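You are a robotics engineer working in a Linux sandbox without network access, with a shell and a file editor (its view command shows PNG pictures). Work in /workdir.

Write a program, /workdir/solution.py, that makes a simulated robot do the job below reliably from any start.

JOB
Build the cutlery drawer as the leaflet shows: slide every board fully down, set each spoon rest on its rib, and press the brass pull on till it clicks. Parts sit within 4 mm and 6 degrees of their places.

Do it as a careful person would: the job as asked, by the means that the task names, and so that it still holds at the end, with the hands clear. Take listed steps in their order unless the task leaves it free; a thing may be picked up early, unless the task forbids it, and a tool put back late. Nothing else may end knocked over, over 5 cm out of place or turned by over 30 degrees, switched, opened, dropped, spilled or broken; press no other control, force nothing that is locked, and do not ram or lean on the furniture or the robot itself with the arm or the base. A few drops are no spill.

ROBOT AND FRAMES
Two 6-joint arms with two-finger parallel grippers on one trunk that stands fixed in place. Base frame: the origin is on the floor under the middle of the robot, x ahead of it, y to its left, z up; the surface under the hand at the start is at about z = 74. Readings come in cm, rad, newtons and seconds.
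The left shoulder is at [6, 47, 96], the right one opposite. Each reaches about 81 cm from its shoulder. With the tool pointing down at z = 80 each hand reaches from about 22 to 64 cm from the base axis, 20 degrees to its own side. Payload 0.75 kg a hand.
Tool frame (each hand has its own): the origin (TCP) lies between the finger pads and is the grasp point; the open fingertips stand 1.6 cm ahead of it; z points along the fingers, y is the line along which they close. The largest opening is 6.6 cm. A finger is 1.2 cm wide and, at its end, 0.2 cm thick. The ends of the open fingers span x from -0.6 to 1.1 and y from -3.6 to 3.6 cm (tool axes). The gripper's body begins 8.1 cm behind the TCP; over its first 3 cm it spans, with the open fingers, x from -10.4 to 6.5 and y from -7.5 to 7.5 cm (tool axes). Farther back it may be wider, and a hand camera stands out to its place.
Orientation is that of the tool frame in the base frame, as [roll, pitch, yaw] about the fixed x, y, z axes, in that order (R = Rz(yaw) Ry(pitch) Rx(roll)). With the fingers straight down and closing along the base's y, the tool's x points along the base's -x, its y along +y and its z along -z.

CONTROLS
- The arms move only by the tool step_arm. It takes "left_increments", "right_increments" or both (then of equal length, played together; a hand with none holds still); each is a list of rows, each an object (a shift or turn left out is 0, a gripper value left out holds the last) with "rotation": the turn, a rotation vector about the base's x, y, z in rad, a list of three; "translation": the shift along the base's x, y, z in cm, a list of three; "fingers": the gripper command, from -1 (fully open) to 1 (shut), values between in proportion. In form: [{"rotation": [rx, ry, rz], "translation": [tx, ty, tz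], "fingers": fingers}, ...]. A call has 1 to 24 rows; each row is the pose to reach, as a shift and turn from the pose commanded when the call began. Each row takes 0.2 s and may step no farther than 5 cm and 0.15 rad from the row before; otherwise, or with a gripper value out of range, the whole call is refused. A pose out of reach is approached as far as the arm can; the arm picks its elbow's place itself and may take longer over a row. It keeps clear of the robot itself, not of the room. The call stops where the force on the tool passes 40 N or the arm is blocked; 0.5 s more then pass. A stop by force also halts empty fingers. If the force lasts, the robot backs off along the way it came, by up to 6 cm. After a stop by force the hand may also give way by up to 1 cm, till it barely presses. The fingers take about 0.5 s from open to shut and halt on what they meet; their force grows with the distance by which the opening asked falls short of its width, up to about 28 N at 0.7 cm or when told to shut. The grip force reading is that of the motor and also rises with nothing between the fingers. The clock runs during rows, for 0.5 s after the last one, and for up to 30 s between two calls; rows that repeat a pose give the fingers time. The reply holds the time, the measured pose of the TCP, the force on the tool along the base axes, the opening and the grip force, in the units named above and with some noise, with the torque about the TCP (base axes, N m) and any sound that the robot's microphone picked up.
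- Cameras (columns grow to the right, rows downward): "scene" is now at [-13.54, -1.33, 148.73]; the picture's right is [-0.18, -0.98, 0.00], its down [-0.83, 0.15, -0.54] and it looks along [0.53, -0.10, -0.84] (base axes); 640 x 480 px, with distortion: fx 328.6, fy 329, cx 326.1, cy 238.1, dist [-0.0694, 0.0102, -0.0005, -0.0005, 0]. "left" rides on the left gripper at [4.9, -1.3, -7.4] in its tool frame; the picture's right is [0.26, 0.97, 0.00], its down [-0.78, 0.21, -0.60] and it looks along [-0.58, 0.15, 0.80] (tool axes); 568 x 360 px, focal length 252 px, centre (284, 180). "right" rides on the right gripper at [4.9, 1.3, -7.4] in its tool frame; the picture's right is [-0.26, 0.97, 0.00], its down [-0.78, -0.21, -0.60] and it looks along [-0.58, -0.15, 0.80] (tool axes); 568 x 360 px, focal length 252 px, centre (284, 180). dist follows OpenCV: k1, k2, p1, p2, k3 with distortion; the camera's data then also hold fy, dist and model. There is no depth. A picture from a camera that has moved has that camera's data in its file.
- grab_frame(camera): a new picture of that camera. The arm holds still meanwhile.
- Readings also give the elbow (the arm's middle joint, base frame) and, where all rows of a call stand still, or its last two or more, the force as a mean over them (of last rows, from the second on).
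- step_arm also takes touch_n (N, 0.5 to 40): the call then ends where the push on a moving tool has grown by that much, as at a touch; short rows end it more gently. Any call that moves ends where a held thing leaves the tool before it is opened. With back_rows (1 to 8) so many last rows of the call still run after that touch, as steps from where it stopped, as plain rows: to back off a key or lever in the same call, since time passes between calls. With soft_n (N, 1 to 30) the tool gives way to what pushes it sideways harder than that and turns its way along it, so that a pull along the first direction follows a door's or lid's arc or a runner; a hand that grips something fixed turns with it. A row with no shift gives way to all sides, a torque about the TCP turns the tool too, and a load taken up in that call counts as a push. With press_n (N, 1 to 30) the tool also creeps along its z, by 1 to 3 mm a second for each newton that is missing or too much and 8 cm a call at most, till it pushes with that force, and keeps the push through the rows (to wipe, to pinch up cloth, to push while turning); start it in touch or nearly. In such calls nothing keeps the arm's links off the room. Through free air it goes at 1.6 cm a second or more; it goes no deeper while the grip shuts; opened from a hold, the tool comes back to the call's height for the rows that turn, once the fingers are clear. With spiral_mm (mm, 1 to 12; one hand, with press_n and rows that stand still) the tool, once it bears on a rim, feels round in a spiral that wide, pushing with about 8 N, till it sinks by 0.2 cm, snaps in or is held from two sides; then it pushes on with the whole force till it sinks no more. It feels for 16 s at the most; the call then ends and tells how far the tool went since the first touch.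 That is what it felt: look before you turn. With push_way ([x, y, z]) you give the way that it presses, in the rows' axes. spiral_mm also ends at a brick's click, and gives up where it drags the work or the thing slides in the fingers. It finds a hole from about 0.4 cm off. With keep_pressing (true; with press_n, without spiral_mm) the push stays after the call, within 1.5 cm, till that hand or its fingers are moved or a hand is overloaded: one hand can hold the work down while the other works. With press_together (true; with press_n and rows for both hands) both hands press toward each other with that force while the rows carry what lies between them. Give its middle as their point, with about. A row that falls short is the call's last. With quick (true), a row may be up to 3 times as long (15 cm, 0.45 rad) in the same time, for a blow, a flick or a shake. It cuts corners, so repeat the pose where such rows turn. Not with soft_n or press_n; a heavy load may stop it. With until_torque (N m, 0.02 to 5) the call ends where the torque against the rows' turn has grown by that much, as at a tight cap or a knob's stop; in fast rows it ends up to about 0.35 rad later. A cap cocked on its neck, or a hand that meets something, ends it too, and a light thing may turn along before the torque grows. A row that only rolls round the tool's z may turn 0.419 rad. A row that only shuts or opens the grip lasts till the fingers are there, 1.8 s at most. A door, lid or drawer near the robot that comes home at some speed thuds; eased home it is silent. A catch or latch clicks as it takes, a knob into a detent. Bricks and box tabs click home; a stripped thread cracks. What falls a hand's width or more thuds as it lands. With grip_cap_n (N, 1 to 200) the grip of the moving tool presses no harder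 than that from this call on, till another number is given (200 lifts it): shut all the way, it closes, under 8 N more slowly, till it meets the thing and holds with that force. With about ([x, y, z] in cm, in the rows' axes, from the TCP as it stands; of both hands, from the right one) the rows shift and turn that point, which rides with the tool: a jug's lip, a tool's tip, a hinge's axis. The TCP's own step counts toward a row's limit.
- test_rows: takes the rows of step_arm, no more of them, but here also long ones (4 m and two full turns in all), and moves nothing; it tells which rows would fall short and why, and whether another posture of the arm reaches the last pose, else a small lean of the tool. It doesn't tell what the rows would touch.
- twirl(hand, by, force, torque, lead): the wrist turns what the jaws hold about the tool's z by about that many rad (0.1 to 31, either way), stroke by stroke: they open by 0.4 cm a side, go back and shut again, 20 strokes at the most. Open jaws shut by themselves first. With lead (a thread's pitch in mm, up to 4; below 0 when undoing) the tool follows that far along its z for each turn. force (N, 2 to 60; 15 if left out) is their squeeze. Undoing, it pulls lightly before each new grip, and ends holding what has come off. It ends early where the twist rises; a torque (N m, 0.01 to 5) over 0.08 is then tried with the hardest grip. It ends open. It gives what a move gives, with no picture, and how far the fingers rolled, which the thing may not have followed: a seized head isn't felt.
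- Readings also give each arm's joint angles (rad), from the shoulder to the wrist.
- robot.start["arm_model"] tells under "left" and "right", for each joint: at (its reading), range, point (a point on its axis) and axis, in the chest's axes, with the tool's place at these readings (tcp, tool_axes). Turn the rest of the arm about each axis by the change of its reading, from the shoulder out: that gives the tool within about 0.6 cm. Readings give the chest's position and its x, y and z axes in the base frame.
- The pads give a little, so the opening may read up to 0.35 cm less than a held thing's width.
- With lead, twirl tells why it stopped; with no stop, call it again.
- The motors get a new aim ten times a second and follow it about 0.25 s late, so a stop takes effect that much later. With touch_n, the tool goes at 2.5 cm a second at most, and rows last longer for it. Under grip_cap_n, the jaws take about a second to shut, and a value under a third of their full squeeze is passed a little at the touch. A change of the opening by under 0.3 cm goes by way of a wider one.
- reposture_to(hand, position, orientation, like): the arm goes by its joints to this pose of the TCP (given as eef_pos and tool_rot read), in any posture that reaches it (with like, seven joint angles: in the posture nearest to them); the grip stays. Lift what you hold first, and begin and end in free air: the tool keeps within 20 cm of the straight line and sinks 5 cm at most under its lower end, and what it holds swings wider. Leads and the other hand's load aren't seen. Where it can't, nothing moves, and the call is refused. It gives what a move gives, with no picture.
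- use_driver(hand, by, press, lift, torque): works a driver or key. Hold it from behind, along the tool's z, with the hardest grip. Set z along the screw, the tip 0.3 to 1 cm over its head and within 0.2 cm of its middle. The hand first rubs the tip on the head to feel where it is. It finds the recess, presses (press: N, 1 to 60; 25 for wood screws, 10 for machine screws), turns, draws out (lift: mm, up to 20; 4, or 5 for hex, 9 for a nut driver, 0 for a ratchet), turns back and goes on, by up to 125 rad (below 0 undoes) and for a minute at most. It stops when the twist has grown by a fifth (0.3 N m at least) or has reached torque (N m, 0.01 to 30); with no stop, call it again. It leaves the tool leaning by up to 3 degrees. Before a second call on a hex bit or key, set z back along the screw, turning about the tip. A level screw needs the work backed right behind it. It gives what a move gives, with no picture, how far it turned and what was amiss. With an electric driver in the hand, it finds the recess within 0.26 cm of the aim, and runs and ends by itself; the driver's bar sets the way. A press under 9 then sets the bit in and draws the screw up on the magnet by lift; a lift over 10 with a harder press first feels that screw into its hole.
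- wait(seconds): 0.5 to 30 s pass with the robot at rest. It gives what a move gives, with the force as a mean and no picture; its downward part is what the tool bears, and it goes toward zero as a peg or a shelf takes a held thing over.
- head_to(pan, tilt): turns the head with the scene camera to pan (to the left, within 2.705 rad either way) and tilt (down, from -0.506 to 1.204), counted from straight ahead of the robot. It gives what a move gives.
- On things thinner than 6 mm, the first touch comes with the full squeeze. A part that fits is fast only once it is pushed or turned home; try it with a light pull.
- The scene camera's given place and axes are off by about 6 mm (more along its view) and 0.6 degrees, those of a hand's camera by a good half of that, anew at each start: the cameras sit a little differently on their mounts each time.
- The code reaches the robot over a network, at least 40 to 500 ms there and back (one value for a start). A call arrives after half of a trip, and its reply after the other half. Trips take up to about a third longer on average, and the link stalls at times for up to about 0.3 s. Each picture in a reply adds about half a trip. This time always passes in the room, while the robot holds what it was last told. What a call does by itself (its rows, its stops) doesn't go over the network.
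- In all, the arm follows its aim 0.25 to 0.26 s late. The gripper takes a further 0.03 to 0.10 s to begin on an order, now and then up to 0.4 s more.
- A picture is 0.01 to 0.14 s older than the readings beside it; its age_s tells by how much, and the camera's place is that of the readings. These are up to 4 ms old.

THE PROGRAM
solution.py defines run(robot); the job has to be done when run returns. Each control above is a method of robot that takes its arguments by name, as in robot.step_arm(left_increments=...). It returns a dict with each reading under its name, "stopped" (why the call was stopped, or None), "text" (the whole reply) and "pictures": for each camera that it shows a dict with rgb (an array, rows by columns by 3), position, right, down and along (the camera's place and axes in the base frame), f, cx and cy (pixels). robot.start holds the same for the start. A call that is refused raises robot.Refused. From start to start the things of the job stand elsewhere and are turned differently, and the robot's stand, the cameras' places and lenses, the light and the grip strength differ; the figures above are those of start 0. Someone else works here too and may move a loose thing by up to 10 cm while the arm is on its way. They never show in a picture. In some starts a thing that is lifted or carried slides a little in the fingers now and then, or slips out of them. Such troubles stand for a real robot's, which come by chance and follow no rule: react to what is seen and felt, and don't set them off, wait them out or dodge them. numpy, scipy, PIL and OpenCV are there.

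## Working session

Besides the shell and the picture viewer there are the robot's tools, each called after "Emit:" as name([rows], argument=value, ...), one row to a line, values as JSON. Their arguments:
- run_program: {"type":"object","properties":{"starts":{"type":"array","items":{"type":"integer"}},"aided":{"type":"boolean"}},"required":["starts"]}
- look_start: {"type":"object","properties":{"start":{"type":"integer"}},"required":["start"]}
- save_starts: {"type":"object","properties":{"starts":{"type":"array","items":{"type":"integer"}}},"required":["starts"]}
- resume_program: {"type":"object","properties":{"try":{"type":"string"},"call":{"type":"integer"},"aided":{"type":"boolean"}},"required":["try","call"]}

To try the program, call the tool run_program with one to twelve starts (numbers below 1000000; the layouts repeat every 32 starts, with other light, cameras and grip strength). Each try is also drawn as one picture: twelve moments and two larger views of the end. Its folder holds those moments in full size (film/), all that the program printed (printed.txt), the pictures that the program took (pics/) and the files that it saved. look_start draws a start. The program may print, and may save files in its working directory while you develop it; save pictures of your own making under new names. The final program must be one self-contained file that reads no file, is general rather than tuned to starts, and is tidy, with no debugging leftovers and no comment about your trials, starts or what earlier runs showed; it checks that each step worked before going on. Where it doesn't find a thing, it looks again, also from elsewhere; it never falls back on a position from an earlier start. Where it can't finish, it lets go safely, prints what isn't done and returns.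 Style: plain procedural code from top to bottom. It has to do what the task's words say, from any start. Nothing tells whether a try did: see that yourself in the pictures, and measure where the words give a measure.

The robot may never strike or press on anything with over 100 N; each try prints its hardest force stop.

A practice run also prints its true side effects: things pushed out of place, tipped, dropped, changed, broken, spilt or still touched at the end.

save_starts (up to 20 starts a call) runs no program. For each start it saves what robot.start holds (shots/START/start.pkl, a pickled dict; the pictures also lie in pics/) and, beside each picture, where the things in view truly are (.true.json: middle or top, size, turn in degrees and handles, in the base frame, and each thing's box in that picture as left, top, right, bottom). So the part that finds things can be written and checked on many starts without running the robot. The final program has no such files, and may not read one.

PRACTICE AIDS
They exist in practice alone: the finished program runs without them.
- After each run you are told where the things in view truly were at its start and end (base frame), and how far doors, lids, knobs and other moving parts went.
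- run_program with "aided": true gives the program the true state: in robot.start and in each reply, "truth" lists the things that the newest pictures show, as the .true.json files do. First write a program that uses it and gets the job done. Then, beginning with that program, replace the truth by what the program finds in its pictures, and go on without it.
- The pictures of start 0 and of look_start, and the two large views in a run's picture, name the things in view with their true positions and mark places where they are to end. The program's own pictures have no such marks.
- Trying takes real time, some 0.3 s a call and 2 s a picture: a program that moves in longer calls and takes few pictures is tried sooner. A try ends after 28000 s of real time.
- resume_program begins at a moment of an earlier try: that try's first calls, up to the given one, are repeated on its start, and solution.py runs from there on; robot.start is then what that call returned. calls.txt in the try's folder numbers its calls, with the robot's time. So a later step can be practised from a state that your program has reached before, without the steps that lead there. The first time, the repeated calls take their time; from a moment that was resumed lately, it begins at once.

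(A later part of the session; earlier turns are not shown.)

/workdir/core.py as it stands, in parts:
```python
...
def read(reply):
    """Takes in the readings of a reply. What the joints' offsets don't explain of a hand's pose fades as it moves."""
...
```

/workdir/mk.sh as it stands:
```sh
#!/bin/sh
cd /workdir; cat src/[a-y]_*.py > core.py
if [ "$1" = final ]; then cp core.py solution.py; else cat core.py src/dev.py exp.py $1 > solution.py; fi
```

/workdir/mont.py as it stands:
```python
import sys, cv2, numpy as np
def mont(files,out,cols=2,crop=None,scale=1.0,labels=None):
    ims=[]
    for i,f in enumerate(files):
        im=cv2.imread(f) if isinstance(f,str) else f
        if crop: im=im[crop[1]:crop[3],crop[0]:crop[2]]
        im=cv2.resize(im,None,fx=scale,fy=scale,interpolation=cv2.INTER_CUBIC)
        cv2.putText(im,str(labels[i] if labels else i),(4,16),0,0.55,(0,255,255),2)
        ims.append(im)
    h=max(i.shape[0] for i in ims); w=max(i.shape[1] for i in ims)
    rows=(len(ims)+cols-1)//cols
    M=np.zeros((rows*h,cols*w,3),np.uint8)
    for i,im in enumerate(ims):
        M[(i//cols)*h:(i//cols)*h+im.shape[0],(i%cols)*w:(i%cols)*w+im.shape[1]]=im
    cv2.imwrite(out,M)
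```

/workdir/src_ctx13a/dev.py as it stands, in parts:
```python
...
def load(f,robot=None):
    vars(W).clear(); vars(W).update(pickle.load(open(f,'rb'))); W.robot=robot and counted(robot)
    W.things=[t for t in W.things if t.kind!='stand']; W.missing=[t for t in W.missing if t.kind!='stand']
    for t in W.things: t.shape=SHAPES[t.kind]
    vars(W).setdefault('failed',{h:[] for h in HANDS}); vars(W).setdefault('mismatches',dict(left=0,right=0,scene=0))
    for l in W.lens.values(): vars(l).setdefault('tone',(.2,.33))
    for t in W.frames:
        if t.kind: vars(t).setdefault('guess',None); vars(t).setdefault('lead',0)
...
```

View /workdir/v/a.png

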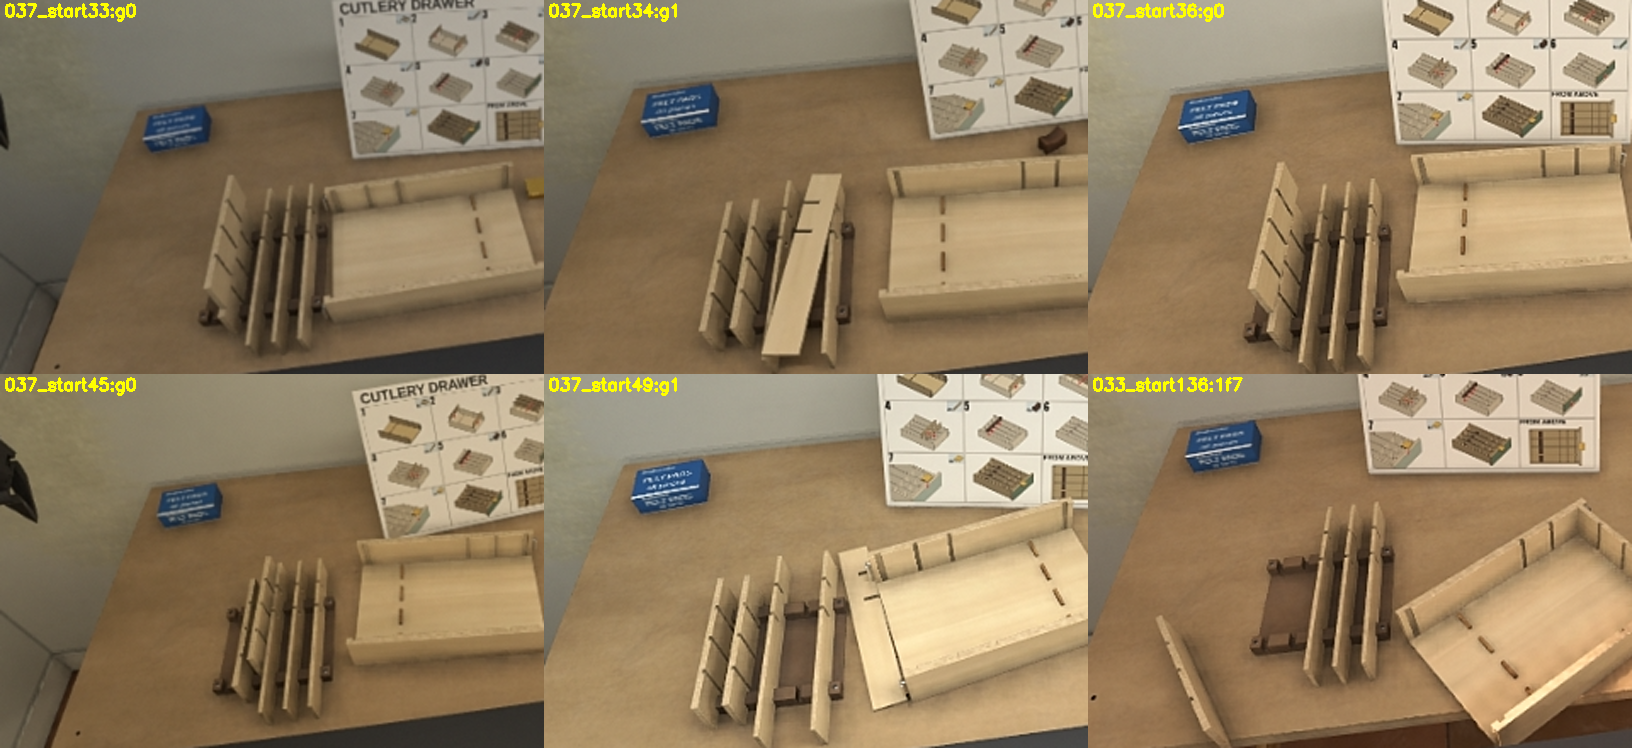

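```bash
cd /workdir; for d in runs/03[2348]_*/; do awk -v d=$d '/ WAY /{w=$3" "$4; why=""} /(pick|bring|put_in|make_sure|hand_over) .*-> False/{why=why" "$2} /left the tool/{why=why" LEFT"} /CHECKPOINT [0-9]+f/{printf "%s %s:%s\n", substr(d,6), w, why}' $d/log.txt; done | awk '{k=$1; if(k!=p) printf "\n%s", k; p=k; $1=""; printf " |%s",$0}' | cut -c1-250
```

```text
032_start104/ | spoon rest: pick | front right: make_sure | front right: bring
032_start106/ | spoon rest: pick
032_start111/ | front right: pick
032_start114/ | front right: put_in put_in put_in | front right: put_in put_in
032_start115/ | spoon rest: pick
032_start119/ | end board: put_in put_in put_in
032_start36/ | spoon rest: pick
032_start8/ | spoon rest: pick | front right: bring put_in put_in | front right: make_sure | front right: make_sure | front right: make_sure | front right: make_sure | front right: LEFT pick
032_start98/ | spoon rest: pick
033_start136/ | end board: LEFT pick | end board: bring bring bring | end board: bring bring bring | end board: put_in bring bring | end board: bring bring bring | end board: bring bring bring | end board: put_in put_in bring
033_start145/ | spoon rest: pick
033_start146/ | cross divider: pick
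033_start154/ | end board: put_in bring bring
033_start155/ | spoon rest: pick
034_start173/ | spoon rest: pick | spoon rest: pick | spoon rest: pick | spoon rest: pick | spoon rest: pick | spoon rest: pick | spoon rest: pick | spoon rest: pick
034_start174/ | spoon rest: pick
034_start182/ | spoon rest: pick
034_start186/ | long divider: LEFT bring | front right: LEFT bring
034_start188/ | long divider: LEFT bring
038_start203/ | pull right: pick
038_start208/ | spoon rest: make_sure | pull right: bring | pull right: bring
038_start211/ | spoon rest: pick
038_start215/ | end board: LEFT pick | cross divider: make_sure | spoon rest: put_in bring bring
038_start217/ | pull right: bring
038_start218/ | spoon rest: pick
```

```bash
cd /workdir; for d in 033_start136 038_start215 034_start186 034_start188; do echo == $d; grep -A16 -m1 "left the tool" runs/$d/log.txt | grep -E "find |WAY|inspect|hunt|STOP" | cut -c1-120; done; cat > t126.py <<'E'
import cv2,glob,sys,pickle,numpy as np,solution
from mont import mont
ims=[];lab=[]
for run in sys.argv[1:]:
    L=open(f'runs/{run}/log.txt').read().split('left the tool')[1].split('\n')
    call=[int(l.split('#')[1].split()[0]) for l in L if 'look#' in l and ' scene' in l][0]
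    d=pickle.load(open(f'runs/{run}/look{call:04d}.pkl','rb'))
    ims.append(cv2.resize(d['rgb'][130:340,60:360,::-1],None,fx=1.3,fy=1.3,interpolation=cv2.INTER_CUBIC)); lab.append(run)
mont(ims,'v/a.png',4,labels=lab)
E
rm -f v/a.png; python t126.py 033_start136 038_start215 034_start186 034_start188
```

```text
== 033_start136
[409] STOP stopped in row 10 (left hand): the held thing left the tool; the commanded pose is now the measured one []
[424]   find scene end board 0.73/0.02 True [50. 32.] 8,-2,-2,-0°
[437]   find left end board 0.69/0.12 True [44. 25.] -52,-72,-10,-46°
[437] inspect end board -> True cpu 3.6
== 038_start215
[172] STOP stopped in row 9 (left hand): the held thing left the tool; the commanded pose is now the measured one []
[183]   find scene end board 0.85/0.03 True [41. 36.] 14,-1,-4,-1°
[192]   find left end board 0.98/0.12 True [40. 36.] 9,-4,2,-1°
[192] inspect end board -> True cpu 3.1
[192] WAY end board left 0 [ 0.   0.  -1.   1.7  0.   4.2] 7.3 real 280
== 034_start186
[593] STOP stopped in row 8 (left hand): the held thing left the tool; the commanded pose is now the measured one []
[604]   find scene long divider 0.81/0.00 True [39. 29.] -7,4,-2,-179°
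[611]   find left long divider 0.86/0.08 True [39. 28.] -4,-0,-1,0°
[616]   find left long divider 0.92/0.10 True [39. 28.] -4,-4,-2,1°
[621]   find left long divider 0.96/0.12 True [39. 28.] -4,-1,-2,1°
[621] inspect long divider -> True cpu 6.9
[621] WAY long divider left 2 [ 0.16  0.   -0.99  0.    0.    3.38] 7.3 real 783
== 034_start188
[594] STOP stopped in row 6 (left hand): the held thing left the tool; the commanded pose is now the measured one []
[604]   find scene long divider 0.83/0.05 True [41. 22.] 14,8,-7,2°
[613]   find left long divider 0.77/0.05 True [41. 21.] 16,-1,7,1°
[624]   find left long divider 0.87/0.12 True [42. 21.] 21,3,10,-1°
[624] inspect long divider -> True cpu 5.5
[624] WAY long divider left 2 [-0.31  0.   -0.95  7.    0.    3.32] 6.0 real 743
```

View /workdir/v/a.png

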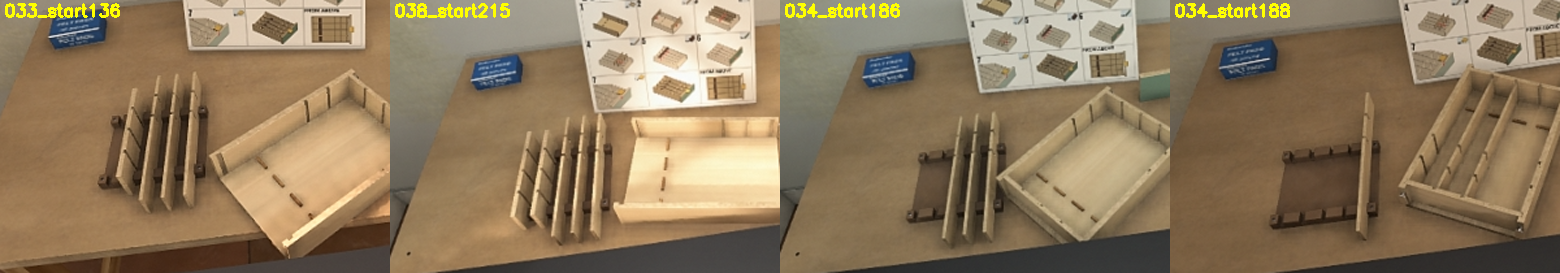

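```bash
cd /workdir; ./mk.sh; cp -r src src_ctx14a; cat ev.sh; cat sh.sh
```

```text
#!/bin/sh
./sh.sh $1 $2 $3 | grep "WAY\|SHELL\|False\|STOP\|find_again\|make_room\|withdraw\|regrip\|set_down\|CRASH\|poke\|bring -> F" | grep -v "find " | sed 's/\[ *[-0-9. ]*\] \([0-9.]*\) real.*/\1/; s/withdraw<\([a-z_]*\).*/wd/; s/ -> /:/' | cut -c1-60 | tr '\n' ';'; echo
#!/bin/sh
# sh.sh run [from to]: compact log
grep -v "look#\|CHECKP" /workdir/runs/$1*/log.txt -h | awk -F'[][]' -v a=${2:-0} -v b=${3:-99999} '$2>=a && $2<=b' | sed 's/ \[[-0-9., ]*\]$//; s/roll/r/; s/inhand/ih/; s/ cpu.*//; s/  */ /g' | cut -c1-140
```

Emit:
run_program(starts=[2056,2059,2061,2063,2068,2069,2070,2072,2076,2077,2078,2079])

```text
start 2056: the program ran to its end; ended at 2174 s after 944 calls; force stops 1, the hardest at 40 N; side effects: none; picture: runs/043_start2056/film.png
truly, at the start (base frame, cm): drawer shell middle [51.3, -5.0, 77.5], turned 90.0 degrees; grooved end board middle [49.5, 36.5, 77.6], turned -90.0 degrees; grooved end board middle [49.5, 32.5, 77.6], turned -90.0 degrees; long divider middle [49.5, 28.5, 77.0], turned 0.0 degrees; long divider middle [49.5, 24.7, 77.0], turned 0.0 degrees; long divider middle [49.5, 20.9, 77.0], turned 0.0 degrees; cross divider middle [52.5, -30.0, 77.0], turned -90.0 degrees; cross divider middle [52.5, -33.8, 77.0], turned -90.0 degrees; spoon rest middle [67.0, -48.5, 75.3], turned -99.0 degrees; spoon rest middle [38.3, -49.6, 75.3], turned -63.0 degrees; spoon rest middle [59.9, -44.8, 75.3], turned 101.0 degrees; spoon rest middle [58.9, -54.9, 75.3], turned -152.0 degrees; drawer front middle [52.5, -38.5, 78.8], turned -90.0 degrees; edge pull middle [47.0, -46.6, 74.8], turned -1.0 degrees
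truly, at the end (base frame, cm): drawer shell middle [39.0, -10.3, 77.5], turned -9.0 degrees; grooved end board middle [54.0, -12.6, 77.9], turned 171.0 degrees; grooved end board middle [23.2, -7.9, 77.9], turned -9.0 degrees; long divider middle [37.8, -15.6, 77.3], turned -9.0 degrees; long divider middle [38.6, -10.2, 77.3], turned -9.0 degrees; long divider middle [39.4, -4.9, 77.3], turned -9.0 degrees; cross divider middle [42.7, -10.9, 77.3], turned -9.0 degrees; cross divider middle [48.1, -11.7, 77.3], turned -9.0 degrees; spoon rest middle [30.1, -6.1, 76.2], turned -9.0 degrees; spoon rest middle [28.5, -17.0, 76.2], turned 172.0 degrees; spoon rest middle [30.9, -0.9, 76.2], turned 172.0 degrees; spoon rest middle [29.3, -11.5, 76.2], turned 171.0 degrees; drawer front middle [56.7, -13.0, 78.3], turned -9.0 degrees; edge pull middle [58.2, -13.2, 81.6], turned -9.0 degrees
The drawer is built.

start 2059: the program ran to its end; ended at 2042 s after 908 calls; force stops 0; side effects: none; picture: runs/043_start2059/film.png
truly, at the start (base frame, cm): drawer shell middle [41.4, -7.0, 77.5], turned 19.0 degrees; grooved end board middle [39.5, 36.5, 77.6], turned -90.0 degrees; grooved end board middle [39.5, 32.5, 77.6], turned -90.0 degrees; long divider middle [39.5, 28.5, 77.0], turned 0.0 degrees; long divider middle [39.5, 24.7, 77.0], turned 0.0 degrees; long divider middle [39.5, 20.9, 77.0], turned 0.0 degrees; cross divider middle [42.5, -30.0, 77.0], turned -90.0 degrees; cross divider middle [42.5, -33.8, 77.0], turned -90.0 degrees; spoon rest middle [22.6, -46.0, 75.3], turned -26.0 degrees; spoon rest middle [42.0, -48.6, 75.3], turned 138.0 degrees; spoon rest middle [64.4, -32.2, 75.3], turned 158.0 degrees; spoon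 rest middle [49.4, -44.3, 75.3], turned -76.0 degrees; drawer front middle [42.5, -38.5, 78.8], turned -90.0 degrees; edge pull middle [33.8, -48.3, 74.8], turned 94.0 degrees; drawer leaflet middle [76.1, -4.5, 87.3], turned -91.0 degrees
truly, at the end (base frame, cm): drawer shell middle [39.6, -11.0, 77.5], turned -18.0 degrees; grooved end board middle [54.0, -15.9, 77.9], turned 162.0 degrees; grooved end board middle [24.4, -6.1, 77.9], turned -18.0 degrees; long divider middle [37.5, -16.1, 77.3], turned -18.0 degrees; long divider middle [39.2, -11.0, 77.3], turned -18.0 degrees; long divider middle [40.9, -5.9, 77.3], turned -18.0 degrees; cross divider middle [43.2, -12.3, 77.3], turned -18.0 degrees; cross divider middle [48.4, -14.0, 77.3], turned -18.0 degrees; spoon rest middle [31.5, -5.5, 76.2], turned 162.0 degrees; spoon rest middle [28.2, -15.8, 76.2], turned -18.0 degrees; spoon rest middle [29.8, -10.6, 76.2], turned 162.0 degrees; spoon rest middle [33.2, -0.5, 76.2], turned 162.0 degrees; drawer front middle [56.6, -16.6, 78.3], turned -18.0 degrees; edge pull middle [58.0, -17.1, 81.6], turned -18.0 degrees
The drawer is built.

start 2061: the program ran to its end; ended at 2023 s after 869 calls; force stops 0; side effects: none; picture: runs/043_start2061/film.png
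truly, at the start (base frame, cm): drawer shell middle [44.0, -3.1, 77.5], turned -94.0 degrees; grooved end board middle [39.5, 36.5, 77.6], turned -90.0 degrees; grooved end board middle [39.5, 32.5, 77.6], turned -90.0 degrees; long divider middle [39.5, 28.5, 77.0], turned 0.0 degrees; long divider middle [39.5, 24.7, 77.0], turned 0.0 degrees; long divider middle [39.5, 20.9, 77.0], turned 0.0 degrees; cross divider middle [42.5, -30.0, 77.0], turned -90.0 degrees; cross divider middle [42.5, -33.8, 77.0], turned -90.0 degrees; spoon rest middle [24.2, -49.1, 75.3], turned -110.0 degrees; spoon rest middle [51.5, -47.7, 75.3], turned -92.0 degrees; spoon rest middle [38.8, -46.5, 75.3], turned -168.0 degrees; spoon rest middle [32.8, -43.6, 75.3], turned -170.0 degrees; drawer front middle [42.5, -38.5, 78.8], turned -90.0 degrees; edge pull middle [37.4, -56.9, 74.8], turned 149.0 degrees; drawer leaflet middle [74.2, -10.7, 87.3], turned -82.0 degrees
truly, at the end (base frame, cm): drawer shell middle [40.2, -11.9, 77.5], turned -17.0 degrees; grooved end board middle [24.9, -7.3, 77.9], turned -17.0 degrees; grooved end board middle [54.8, -16.2, 77.9], turned 163.0 degrees; long divider middle [38.3, -17.0, 77.3], turned -17.0 degrees; long divider middle [39.9, -11.7, 77.3], turned -17.0 degrees; long divider middle [41.4, -6.6, 77.3], turned -17.0 degrees; cross divider middle [43.9, -13.0, 77.3], turned -17.0 degrees; cross divider middle [49.2, -14.5, 77.3], turned -17.0 degrees; spoon rest middle [33.6, -1.3, 76.2], turned 163.0 degrees; spoon rest middle [30.5, -11.8, 76.2], turned -17.0 degrees; spoon rest middle [32.0, -6.6, 76.2], turned -17.0 degrees; spoon rest middle [28.9, -17.0, 76.2], turned 164.0 degrees; drawer front middle [57.4, -17.1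, 78.3], turned -17.0 degrees; edge pull middle [58.8, -17.6, 81.6], turned -17.0 degrees
The drawer is built.

start 2063: the program ran to its end; ended at 2113 s after 970 calls; force stops 0; side effects: none; picture: runs/043_start2063/film.png
truly, at the start (base frame, cm): drawer shell middle [42.5, 4.5, 77.5], turned -2.0 degrees; grooved end board middle [39.5, 36.5, 77.6], turned -90.0 degrees; grooved end board middle [39.5, 32.5, 77.6], turned -90.0 degrees; long divider middle [39.5, 28.5, 77.0], turned 0.0 degrees; long divider middle [39.5, 24.7, 77.0], turned 0.0 degrees; long divider middle [39.5, 20.9, 77.0], turned 0.0 degrees; cross divider middle [42.5, -30.0, 77.0], turned -90.0 degrees; cross divider middle [42.5, -33.8, 77.0], turned -90.0 degrees; spoon rest middle [41.9, -19.9, 75.3], turned -121.0 degrees; spoon rest middle [29.3, -54.2, 75.3], turned 119.0 degrees; spoon rest middle [54.9, -17.3, 75.3], turned -158.0 degrees; spoon rest middle [40.8, -13.6, 75.3], turned -9.0 degrees; drawer front middle [53.1, -49.0, 78.2], turned 102.0 degrees; edge pull middle [26.9, -13.2, 74.8], turned 158.0 degrees; drawer leaflet middle [75.6, -3.8, 87.3], turned -91.0 degrees
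truly, at the end (base frame, cm): drawer shell middle [46.1, -3.6, 77.5], turned -83.0 degrees; grooved end board middle [44.2, 12.3, 77.9], turned -83.0 degrees; grooved end board middle [48.0, -18.6, 77.9], turned 97.0 degrees; long divider middle [46.1, -3.2, 77.3], turned -83.0 degrees; long divider middle [51.5, -2.5, 77.3], turned -83.0 degrees; long divider middle [40.7, -3.8, 77.3], turned -83.0 degrees; cross divider middle [46.6, -7.3, 77.3], turned -83.0 degrees; cross divider middle [47.3, -12.8, 77.3], turned 97.0 degrees; spoon rest middle [47.8, 6.1, 76.2], turned 97.0 degrees; spoon rest middle [42.4, 5.5, 76.2], turned -83.0 degrees; spoon rest middle [53.2, 6.8, 76.2], turned 97.0 degrees; spoon rest middle [37.0, 4.8, 76.2], turned -83.0 degrees; drawer front middle [48.3, -21.4, 78.3], turned -83.0 degrees; edge pull middle [48.4, -22.8, 81.6], turned -84.0 degrees
The drawer is built.

start 2068: the program ran to its end; ended at 1837 s after 836 calls; force stops 0; side effects: none; picture: runs/043_start2068/film.png
truly, at the start (base frame, cm): drawer shell middle [41.4, -2.5, 77.5], turned -1.0 degrees; grooved end board middle [39.5, 36.5, 77.6], turned -90.0 degrees; grooved end board middle [39.5, 32.5, 77.6], turned -90.0 degrees; long divider middle [39.5, 28.5, 77.0], turned 0.0 degrees; long divider middle [39.5, 24.7, 77.0], turned 0.0 degrees; long divider middle [39.5, 20.9, 77.0], turned 0.0 degrees; cross divider middle [42.5, -30.0, 77.0], turned -90.0 degrees; cross divider middle [42.5, -33.8, 77.0], turned -90.0 degrees; spoon rest middle [36.8, -61.6, 75.3], turned -46.0 degrees; spoon rest middle [44.2, -51.1, 75.3], turned 154.0 degrees; spoon rest middle [64.0, -24.8, 75.3], turned -165.0 degrees; spoon rest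 middle [60.9, -46.5, 75.3], turned -142.0 degrees; drawer front middle [42.5, -38.5, 78.8], turned -90.0 degrees; edge pull middle [37.3, -54.4, 74.8], turned -118.0 degrees; drawer leaflet middle [73.8, 2.6, 87.3], turned -100.0 degrees
truly, at the end (base frame, cm): drawer shell middle [42.4, -7.0, 77.5], turned 113.0 degrees; grooved end board middle [48.6, -21.6, 77.9], turned 113.0 degrees; grooved end board middle [36.4, 7.0, 77.9], turned -67.0 degrees; long divider middle [42.5, -7.3, 77.3], turned 113.0 degrees; long divider middle [37.5, -9.5, 77.3], turned 113.0 degrees; long divider middle [47.5, -5.2, 77.3], turned 113.0 degrees; cross divider middle [40.9, -3.5, 77.3], turned 113.0 degrees; cross divider middle [38.7, 1.6, 77.3], turned 113.0 degrees; spoon rest middle [43.7, -16.6, 76.2], turned -67.0 degrees; spoon rest middle [48.6, -14.5, 76.2], turned 113.0 degrees; spoon rest middle [53.7, -12.3, 76.2], turned -66.0 degrees; spoon rest middle [38.5, -18.8, 76.2], turned -67.0 degrees; drawer front middle [35.3, 9.5, 78.3], turned 113.0 degrees; edge pull middle [34.7, 10.9, 81.6], turned 113.0 degrees
The drawer is built.

start 2069: the program ran to its end; ended at 1700 s after 764 calls; force stops 0; side effects: none; picture: runs/043_start2069/film.png
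truly, at the start (base frame, cm): drawer shell middle [46.1, -2.1, 77.5], turned -96.0 degrees; grooved end board middle [39.5, 36.5, 77.6], turned -90.0 degrees; grooved end board middle [39.5, 32.5, 77.6], turned -90.0 degrees; long divider middle [39.5, 28.5, 77.0], turned 0.0 degrees; long divider middle [39.5, 24.7, 77.0], turned 0.0 degrees; long divider middle [39.5, 20.9, 77.0], turned 0.0 degrees; cross divider middle [42.5, -30.0, 77.0], turned -90.0 degrees; cross divider middle [42.5, -33.8, 77.0], turned -90.0 degrees; spoon rest middle [43.1, -49.5, 75.3], turned -153.0 degrees; spoon rest middle [59.0, -28.3, 75.3], turned 62.0 degrees; spoon rest middle [30.8, -51.1, 75.3], turned 94.0 degrees; spoon rest middle [39.7, -23.8, 75.3], turned -85.0 degrees; drawer front middle [42.5, -38.5, 78.8], turned -90.0 degrees; edge pull middle [25.5, -33.0, 75.8], turned -90.0 degrees; drawer leaflet middle [73.5, 5.9, 87.3], turned -85.0 degrees
truly, at the end (base frame, cm): drawer shell middle [44.6, -9.7, 77.5], turned 174.0 degrees; grooved end board middle [60.5, -11.3, 77.9], turned 174.0 degrees; grooved end board middle [29.5, -8.3, 77.9], turned -6.0 degrees; long divider middle [44.5, -15.2, 77.3], turned 174.0 degrees; long divider middle [45.5, -4.4, 77.3], turned 174.0 degrees; long divider middle [45.0, -9.8, 77.3], turned 174.0 degrees; cross divider middle [40.8, -9.4, 77.3], turned 174.0 degrees; cross divider middle [35.4, -8.9, 77.3], turned -6.0 degrees; spoon rest middle [54.3, -7.8, 76.2], turned -6.0 degrees; spoon rest middle [54.8, -2.5, 76.2], turned 174.0 degrees; spoon rest middle [53.1, -18.9, 76.2], turned 174.0 degrees; spoon rest middle [53.7, -13.3, 76.2], turned -6.0 degrees; drawer front middle [26.8, -7.8, 78.3], turned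 174.0 degrees; edge pull middle [25.3, -7.7, 81.6], turned 174.0 degrees
The drawer is built.

start 2070: the program ran to its end; ended at 1761 s after 878 calls; force stops 0; side effects: none; picture: runs/043_start2070/film.png
truly, at the start (base frame, cm): drawer shell middle [36.6, -2.0, 77.5], turned -97.0 degrees; grooved end board middle [39.5, 36.5, 77.6], turned -90.0 degrees; grooved end board middle [39.5, 32.5, 77.6], turned -90.0 degrees; long divider middle [39.5, 28.5, 77.0], turned 0.0 degrees; long divider middle [39.5, 24.7, 77.0], turned 0.0 degrees; long divider middle [39.5, 20.9, 77.0], turned 0.0 degrees; cross divider middle [42.5, -30.0, 77.0], turned -90.0 degrees; cross divider middle [42.5, -33.8, 77.0], turned -90.0 degrees; spoon rest middle [54.2, -48.1, 75.3], turned 81.0 degrees; spoon rest middle [53.1, -57.1, 75.3], turned 57.0 degrees; spoon rest middle [30.3, -53.3, 75.3], turned 61.0 degrees; spoon rest middle [56.4, -22.5, 75.3], turned -109.0 degrees; drawer front middle [42.5, -38.5, 78.8], turned -90.0 degrees; edge pull middle [30.6, -25.4, 74.8], turned -165.0 degrees; drawer leaflet middle [72.9, 4.8, 87.3], turned -91.0 degrees
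truly, at the end (base frame, cm): drawer shell middle [45.8, -3.4, 77.5], turned -75.0 degrees; grooved end board middle [41.8, 12.1, 77.9], turned -75.0 degrees; grooved end board middle [49.6, -18.1, 77.9], turned 105.0 degrees; long divider middle [40.4, -4.3, 77.3], turned -76.0 degrees; long divider middle [45.7, -2.9, 77.3], turned -76.0 degrees; long divider middle [51.0, -1.6, 77.3], turned -76.0 degrees; cross divider middle [46.8, -7.0, 77.3], turned -75.0 degrees; cross divider middle [48.1, -12.4, 77.3], turned -75.0 degrees; spoon rest middle [35.7, 3.7, 76.2], turned -75.0 degrees; spoon rest middle [46.2, 6.5, 76.2], turned -76.0 degrees; spoon rest middle [41.0, 5.1, 76.2], turned -76.0 degrees; spoon rest middle [51.4, 7.8, 76.2], turned 104.0 degrees; drawer front middle [50.4, -20.7, 78.3], turned -75.0 degrees; edge pull middle [50.7, -22.1, 81.6], turned -76.0 degrees
The drawer is built.

start 2072: the program ran to its end; ended at 2112 s after 948 calls; force stops 1, the hardest at 40 N; side effects: none; picture: runs/043_start2072/film.png
truly, at the start (base frame, cm): drawer shell middle [40.0, -0.1, 77.5], turned 6.0 degrees; grooved end board middle [39.5, 36.5, 77.6], turned -90.0 degrees; grooved end board middle [39.5, 32.5, 77.6], turned -90.0 degrees; long divider middle [39.5, 28.5, 77.0], turned 0.0 degrees; long divider middle [39.5, 24.7, 77.0], turned 0.0 degrees; long divider middle [39.5, 20.9, 77.0], turned 0.0 degrees; cross divider middle [42.5, -30.0, 77.0], turned -90.0 degrees; cross divider middle [42.5, -33.8, 77.0], turned -90.0 degrees; spoon rest middle [40.1, -56.7, 75.3], turned -51.0 degrees; spoon rest middle [53.1, -48.0, 75.3], turned -3.0 degrees; spoon rest middle [30.0, -55.5, 75.3], turned 57.0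 degrees; spoon rest middle [44.4, -47.3, 75.3], turned 99.0 degrees; drawer front middle [42.5, -38.5, 78.8], turned -90.0 degrees; edge pull middle [35.6, -46.2, 74.8], turned 11.0 degrees
truly, at the end (base frame, cm): drawer shell middle [40.8, -10.2, 77.5], turned -24.0 degrees; grooved end board middle [26.1, -3.8, 77.9], turned -24.0 degrees; grooved end board middle [54.6, -16.4, 77.9], turned 156.0 degrees; long divider middle [42.6, -5.2, 77.3], turned -24.0 degrees; long divider middle [38.2, -15.1, 77.3], turned -24.0 degrees; long divider middle [40.4, -10.1, 77.3], turned -24.0 degrees; cross divider middle [44.2, -11.8, 77.3], turned 156.0 degrees; cross divider middle [49.3, -14.0, 77.3], turned -24.0 degrees; spoon rest middle [28.8, -13.9, 76.2], turned 156.0 degrees; spoon rest middle [33.3, -3.9, 76.2], turned -24.0 degrees; spoon rest middle [31.1, -8.9, 76.2], turned 156.0 degrees; spoon rest middle [35.5, 1.1, 76.2], turned 156.0 degrees; drawer front middle [57.2, -17.5, 78.3], turned -24.0 degrees; edge pull middle [58.5, -18.1, 81.6], turned -24.0 degrees
The drawer is built.

start 2076: the program ran to its end; ended at 1798 s after 831 calls; force stops 0; side effects: none; picture: runs/043_start2076/film.png
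truly, at the start (base frame, cm): drawer shell middle [46.0, -2.6, 77.5], turned -88.0 degrees; grooved end board middle [39.5, 36.5, 77.6], turned -90.0 degrees; grooved end board middle [39.5, 32.5, 77.6], turned -90.0 degrees; long divider middle [39.5, 28.5, 77.0], turned 0.0 degrees; long divider middle [39.5, 24.7, 77.0], turned 0.0 degrees; long divider middle [39.5, 20.9, 77.0], turned 0.0 degrees; cross divider middle [42.5, -30.0, 77.0], turned -90.0 degrees; cross divider middle [42.5, -33.8, 77.0], turned -90.0 degrees; spoon rest middle [27.3, -57.3, 75.3], turned -137.0 degrees; spoon rest middle [59.4, -25.3, 75.3], turned -121.0 degrees; spoon rest middle [45.8, -55.6, 75.3], turned -134.0 degrees; spoon rest middle [36.0, -52.7, 75.3], turned -24.0 degrees; drawer front middle [42.5, -38.5, 78.8], turned -90.0 degrees; edge pull middle [45.4, -45.4, 74.8], turned 169.0 degrees; drawer leaflet middle [75.8, -9.0, 87.3], turned -87.0 degrees
truly, at the end (base frame, cm): drawer shell middle [44.3, -8.2, 77.5], turned 152.0 degrees; grooved end board middle [58.5, -15.6, 77.9], turned 152.0 degrees; grooved end board middle [30.9, -1.0, 77.9], turned -28.0 degrees; long divider middle [47.3, -3.5, 77.3], turned 152.0 degrees; long divider middle [44.7, -8.3, 77.3], turned 152.0 degrees; long divider middle [42.1, -13.1, 77.3], turned 152.0 degrees; cross divider middle [41.0, -6.4, 77.3], turned 152.0 degrees; cross divider middle [36.1, -3.8, 77.3], turned 152.0 degrees; spoon rest middle [56.5, -5.4, 76.2], turned -28.0 degrees; spoon rest middle [48.9, -19.7, 76.2], turned -27.0 degrees; spoon rest middle [51.4, -14.9, 76.2], turned -28.0 degrees; spoon rest middle [53.9, -10.2, 76.2], turned 152.0 degrees; drawer front middle [28.5, 0.1, 78.3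], turned 152.0 degrees; edge pull middle [27.2, 0.8, 81.6], turned 151.0 degrees
The drawer is built.

start 2077: the program ran to its end; ended at 1790 s after 817 calls; force stops 0; side effects: none; picture: runs/043_start2077/film.png
truly, at the start (base frame, cm): drawer shell middle [40.8, -7.0, 77.5], turned 113.0 degrees; grooved end board middle [39.5, 36.5, 77.6], turned -90.0 degrees; grooved end board middle [39.5, 32.5, 77.6], turned -90.0 degrees; long divider middle [39.5, 28.5, 77.0], turned 0.0 degrees; long divider middle [39.5, 24.7, 77.0], turned 0.0 degrees; long divider middle [39.5, 20.9, 77.0], turned 0.0 degrees; cross divider middle [42.5, -30.0, 77.0], turned -90.0 degrees; cross divider middle [42.5, -33.8, 77.0], turned -90.0 degrees; spoon rest middle [63.2, -25.3, 75.3], turned 175.0 degrees; spoon rest middle [58.3, -33.3, 75.3], turned -126.0 degrees; spoon rest middle [51.6, -53.6, 75.3], turned 32.0 degrees; spoon rest middle [34.1, -56.0, 75.3], turned 146.0 degrees; drawer front middle [42.5, -38.5, 78.8], turned -90.0 degrees; edge pull middle [25.5, -33.0, 75.8], turned -90.0 degrees; drawer leaflet middle [71.8, 5.4, 87.3], turned -84.0 degrees
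truly, at the end (base frame, cm): drawer shell middle [43.1, -12.2, 77.5], turned 173.0 degrees; grooved end board middle [28.0, -10.3, 77.9], turned -7.0 degrees; grooved end board middle [58.9, -14.2, 77.9], turned 173.0 degrees; long divider middle [44.1, -6.8, 77.3], turned 173.0 degrees; long divider middle [43.4, -12.2, 77.3], turned 173.0 degrees; long divider middle [42.8, -17.6, 77.3], turned 173.0 degrees; cross divider middle [39.3, -11.7, 77.3], turned 173.0 degrees; cross divider middle [33.8, -11.1, 77.3], turned 173.0 degrees; spoon rest middle [52.0, -16.0, 76.2], turned -7.0 degrees; spoon rest middle [51.4, -21.3, 76.2], turned -8.0 degrees; spoon rest middle [53.4, -5.2, 76.2], turned 173.0 degrees; spoon rest middle [52.8, -10.5, 76.2], turned 173.0 degrees; drawer front middle [25.3, -9.9, 78.3], turned 173.0 degrees; edge pull middle [23.8, -9.7, 81.6], turned 173.0 degrees
The drawer is built.

start 2078: the program ran to its end; ended at 2682 s after 1276 calls; force stops 0; side effects: none; picture: runs/043_start2078/film.png
truly, at the start (base frame, cm): drawer shell middle [42.2, -5.5, 77.5], turned -180.0 degrees; grooved end board middle [39.5, 36.5, 77.6], turned -90.0 degrees; grooved end board middle [39.5, 32.5, 77.6], turned -90.0 degrees; long divider middle [39.5, 28.5, 77.0], turned 0.0 degrees; long divider middle [39.5, 24.7, 77.0], turned 0.0 degrees; long divider middle [39.5, 20.9, 77.0], turned 0.0 degrees; cross divider middle [42.5, -30.0, 77.0], turned -90.0 degrees; cross divider middle [42.5, -33.8, 77.0], turned -90.0 degrees; spoon rest middle [34.7, -48.0, 75.3], turned 11.0 degrees; spoon rest middle [38.5, -23.5, 75.3], turned -144.0 degrees; spoon rest middle [60.9, -20.4, 75.3], turned 85.0 degrees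; spoon rest middle [24.5, -22.1, 75.3], turned 45.0 degrees; drawer front middle [46.9, -49.8, 78.4], turned -178.0 degrees; edge pull middle [51.4, -22.8, 74.8], turned -16.0 degrees; drawer leaflet middle [76.3, -9.0, 87.3], turned -93.0 degrees
truly, at the end (base frame, cm): drawer shell middle [43.4, -2.1, 77.5], turned 164.0 degrees; grooved end board middle [28.8, 2.1, 77.9], turned -16.0 degrees; grooved end board middle [58.7, -6.7, 77.9], turned 164.0 degrees; long divider middle [45.4, 2.9, 77.3], turned 164.0 degrees; long divider middle [43.8, -2.3, 77.3], turned 164.0 degrees; long divider middle [42.3, -7.6, 77.3], turned 164.0 degrees; cross divider middle [39.8, -1.1, 77.3], turned 164.0 degrees; cross divider middle [34.5, 0.4, 77.3], turned 164.0 degrees; spoon rest middle [54.7, 2.9, 76.2], turned 164.0 degrees; spoon rest middle [53.2, -2.3, 76.2], turned 164.0 degrees; spoon rest middle [51.7, -7.4, 76.2], turned 164.0 degrees; spoon rest middle [50.1, -12.6, 76.2], turned -16.0 degrees; drawer front middle [26.2, 3.0, 78.3], turned 164.0 degrees; edge pull middle [24.8, 3.4, 81.6], turned 164.0 degrees
The drawer is built.

start 2079: the program ran to its end; ended at 2184 s after 921 calls; force stops 0; side effects: none; picture: runs/043_start2079/film.png
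truly, at the start (base frame, cm): drawer shell middle [45.4, -2.4, 77.5], turned 172.0 degrees; grooved end board middle [44.5, 36.5, 77.6], turned -90.0 degrees; grooved end board middle [44.5, 32.5, 77.6], turned -90.0 degrees; long divider middle [44.5, 28.5, 77.0], turned 0.0 degrees; long divider middle [44.5, 24.7, 77.0], turned 0.0 degrees; long divider middle [44.5, 20.9, 77.0], turned 0.0 degrees; cross divider middle [47.5, -30.0, 77.0], turned -90.0 degrees; cross divider middle [47.5, -33.8, 77.0], turned -90.0 degrees; spoon rest middle [31.3, -54.7, 75.3], turned 123.0 degrees; spoon rest middle [46.7, -56.4, 75.3], turned 15.0 degrees; spoon rest middle [50.4, -21.7, 75.3], turned 21.0 degrees; spoon rest middle [33.9, -24.2, 75.3], turned -86.0 degrees; drawer front middle [47.5, -38.5, 78.8], turned -90.0 degrees; edge pull middle [37.5, -44.6, 74.8], turned 79.0 degrees
truly, at the end (base frame, cm): drawer shell middle [32.7, -2.4, 77.5], turned -89.0 degrees; grooved end board middle [33.1, -17.6, 77.9], turned 91.0 degrees; grooved end board middle [32.3, 13.6, 77.9], turned -89.0 degrees; long divider middle [27.2, -2.2, 77.3], turned -89.0 degrees; long divider middle [32.7, -2.1, 77.3], turned -89.0 degrees; long divider middle [38.2, -1.9, 77.3], turned -89.0 degrees; cross divider middle [32.8, -6.2, 77.3], turned -89.0 degrees; cross divider middle [32.9, -11.7, 77.3], turned -89.0 degrees; spoon rest middle [35.3, 7.0, 76.2], turned -89.0 degrees; spoon rest middle [24.3, 6.7, 76.2], turned -89.0 degrees; spoon rest middle [29.8, 6.9, 76.2], turned -89.0 degrees; spoon rest middle [40.8, 7.2, 76.2], turned -89.0 degrees; drawer front middle [33.1, -20.3, 78.3], turned -89.0 degrees; edge pull middle [33.2, -21.8, 81.6], turned -89.0 degrees
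The drawer is built.
```

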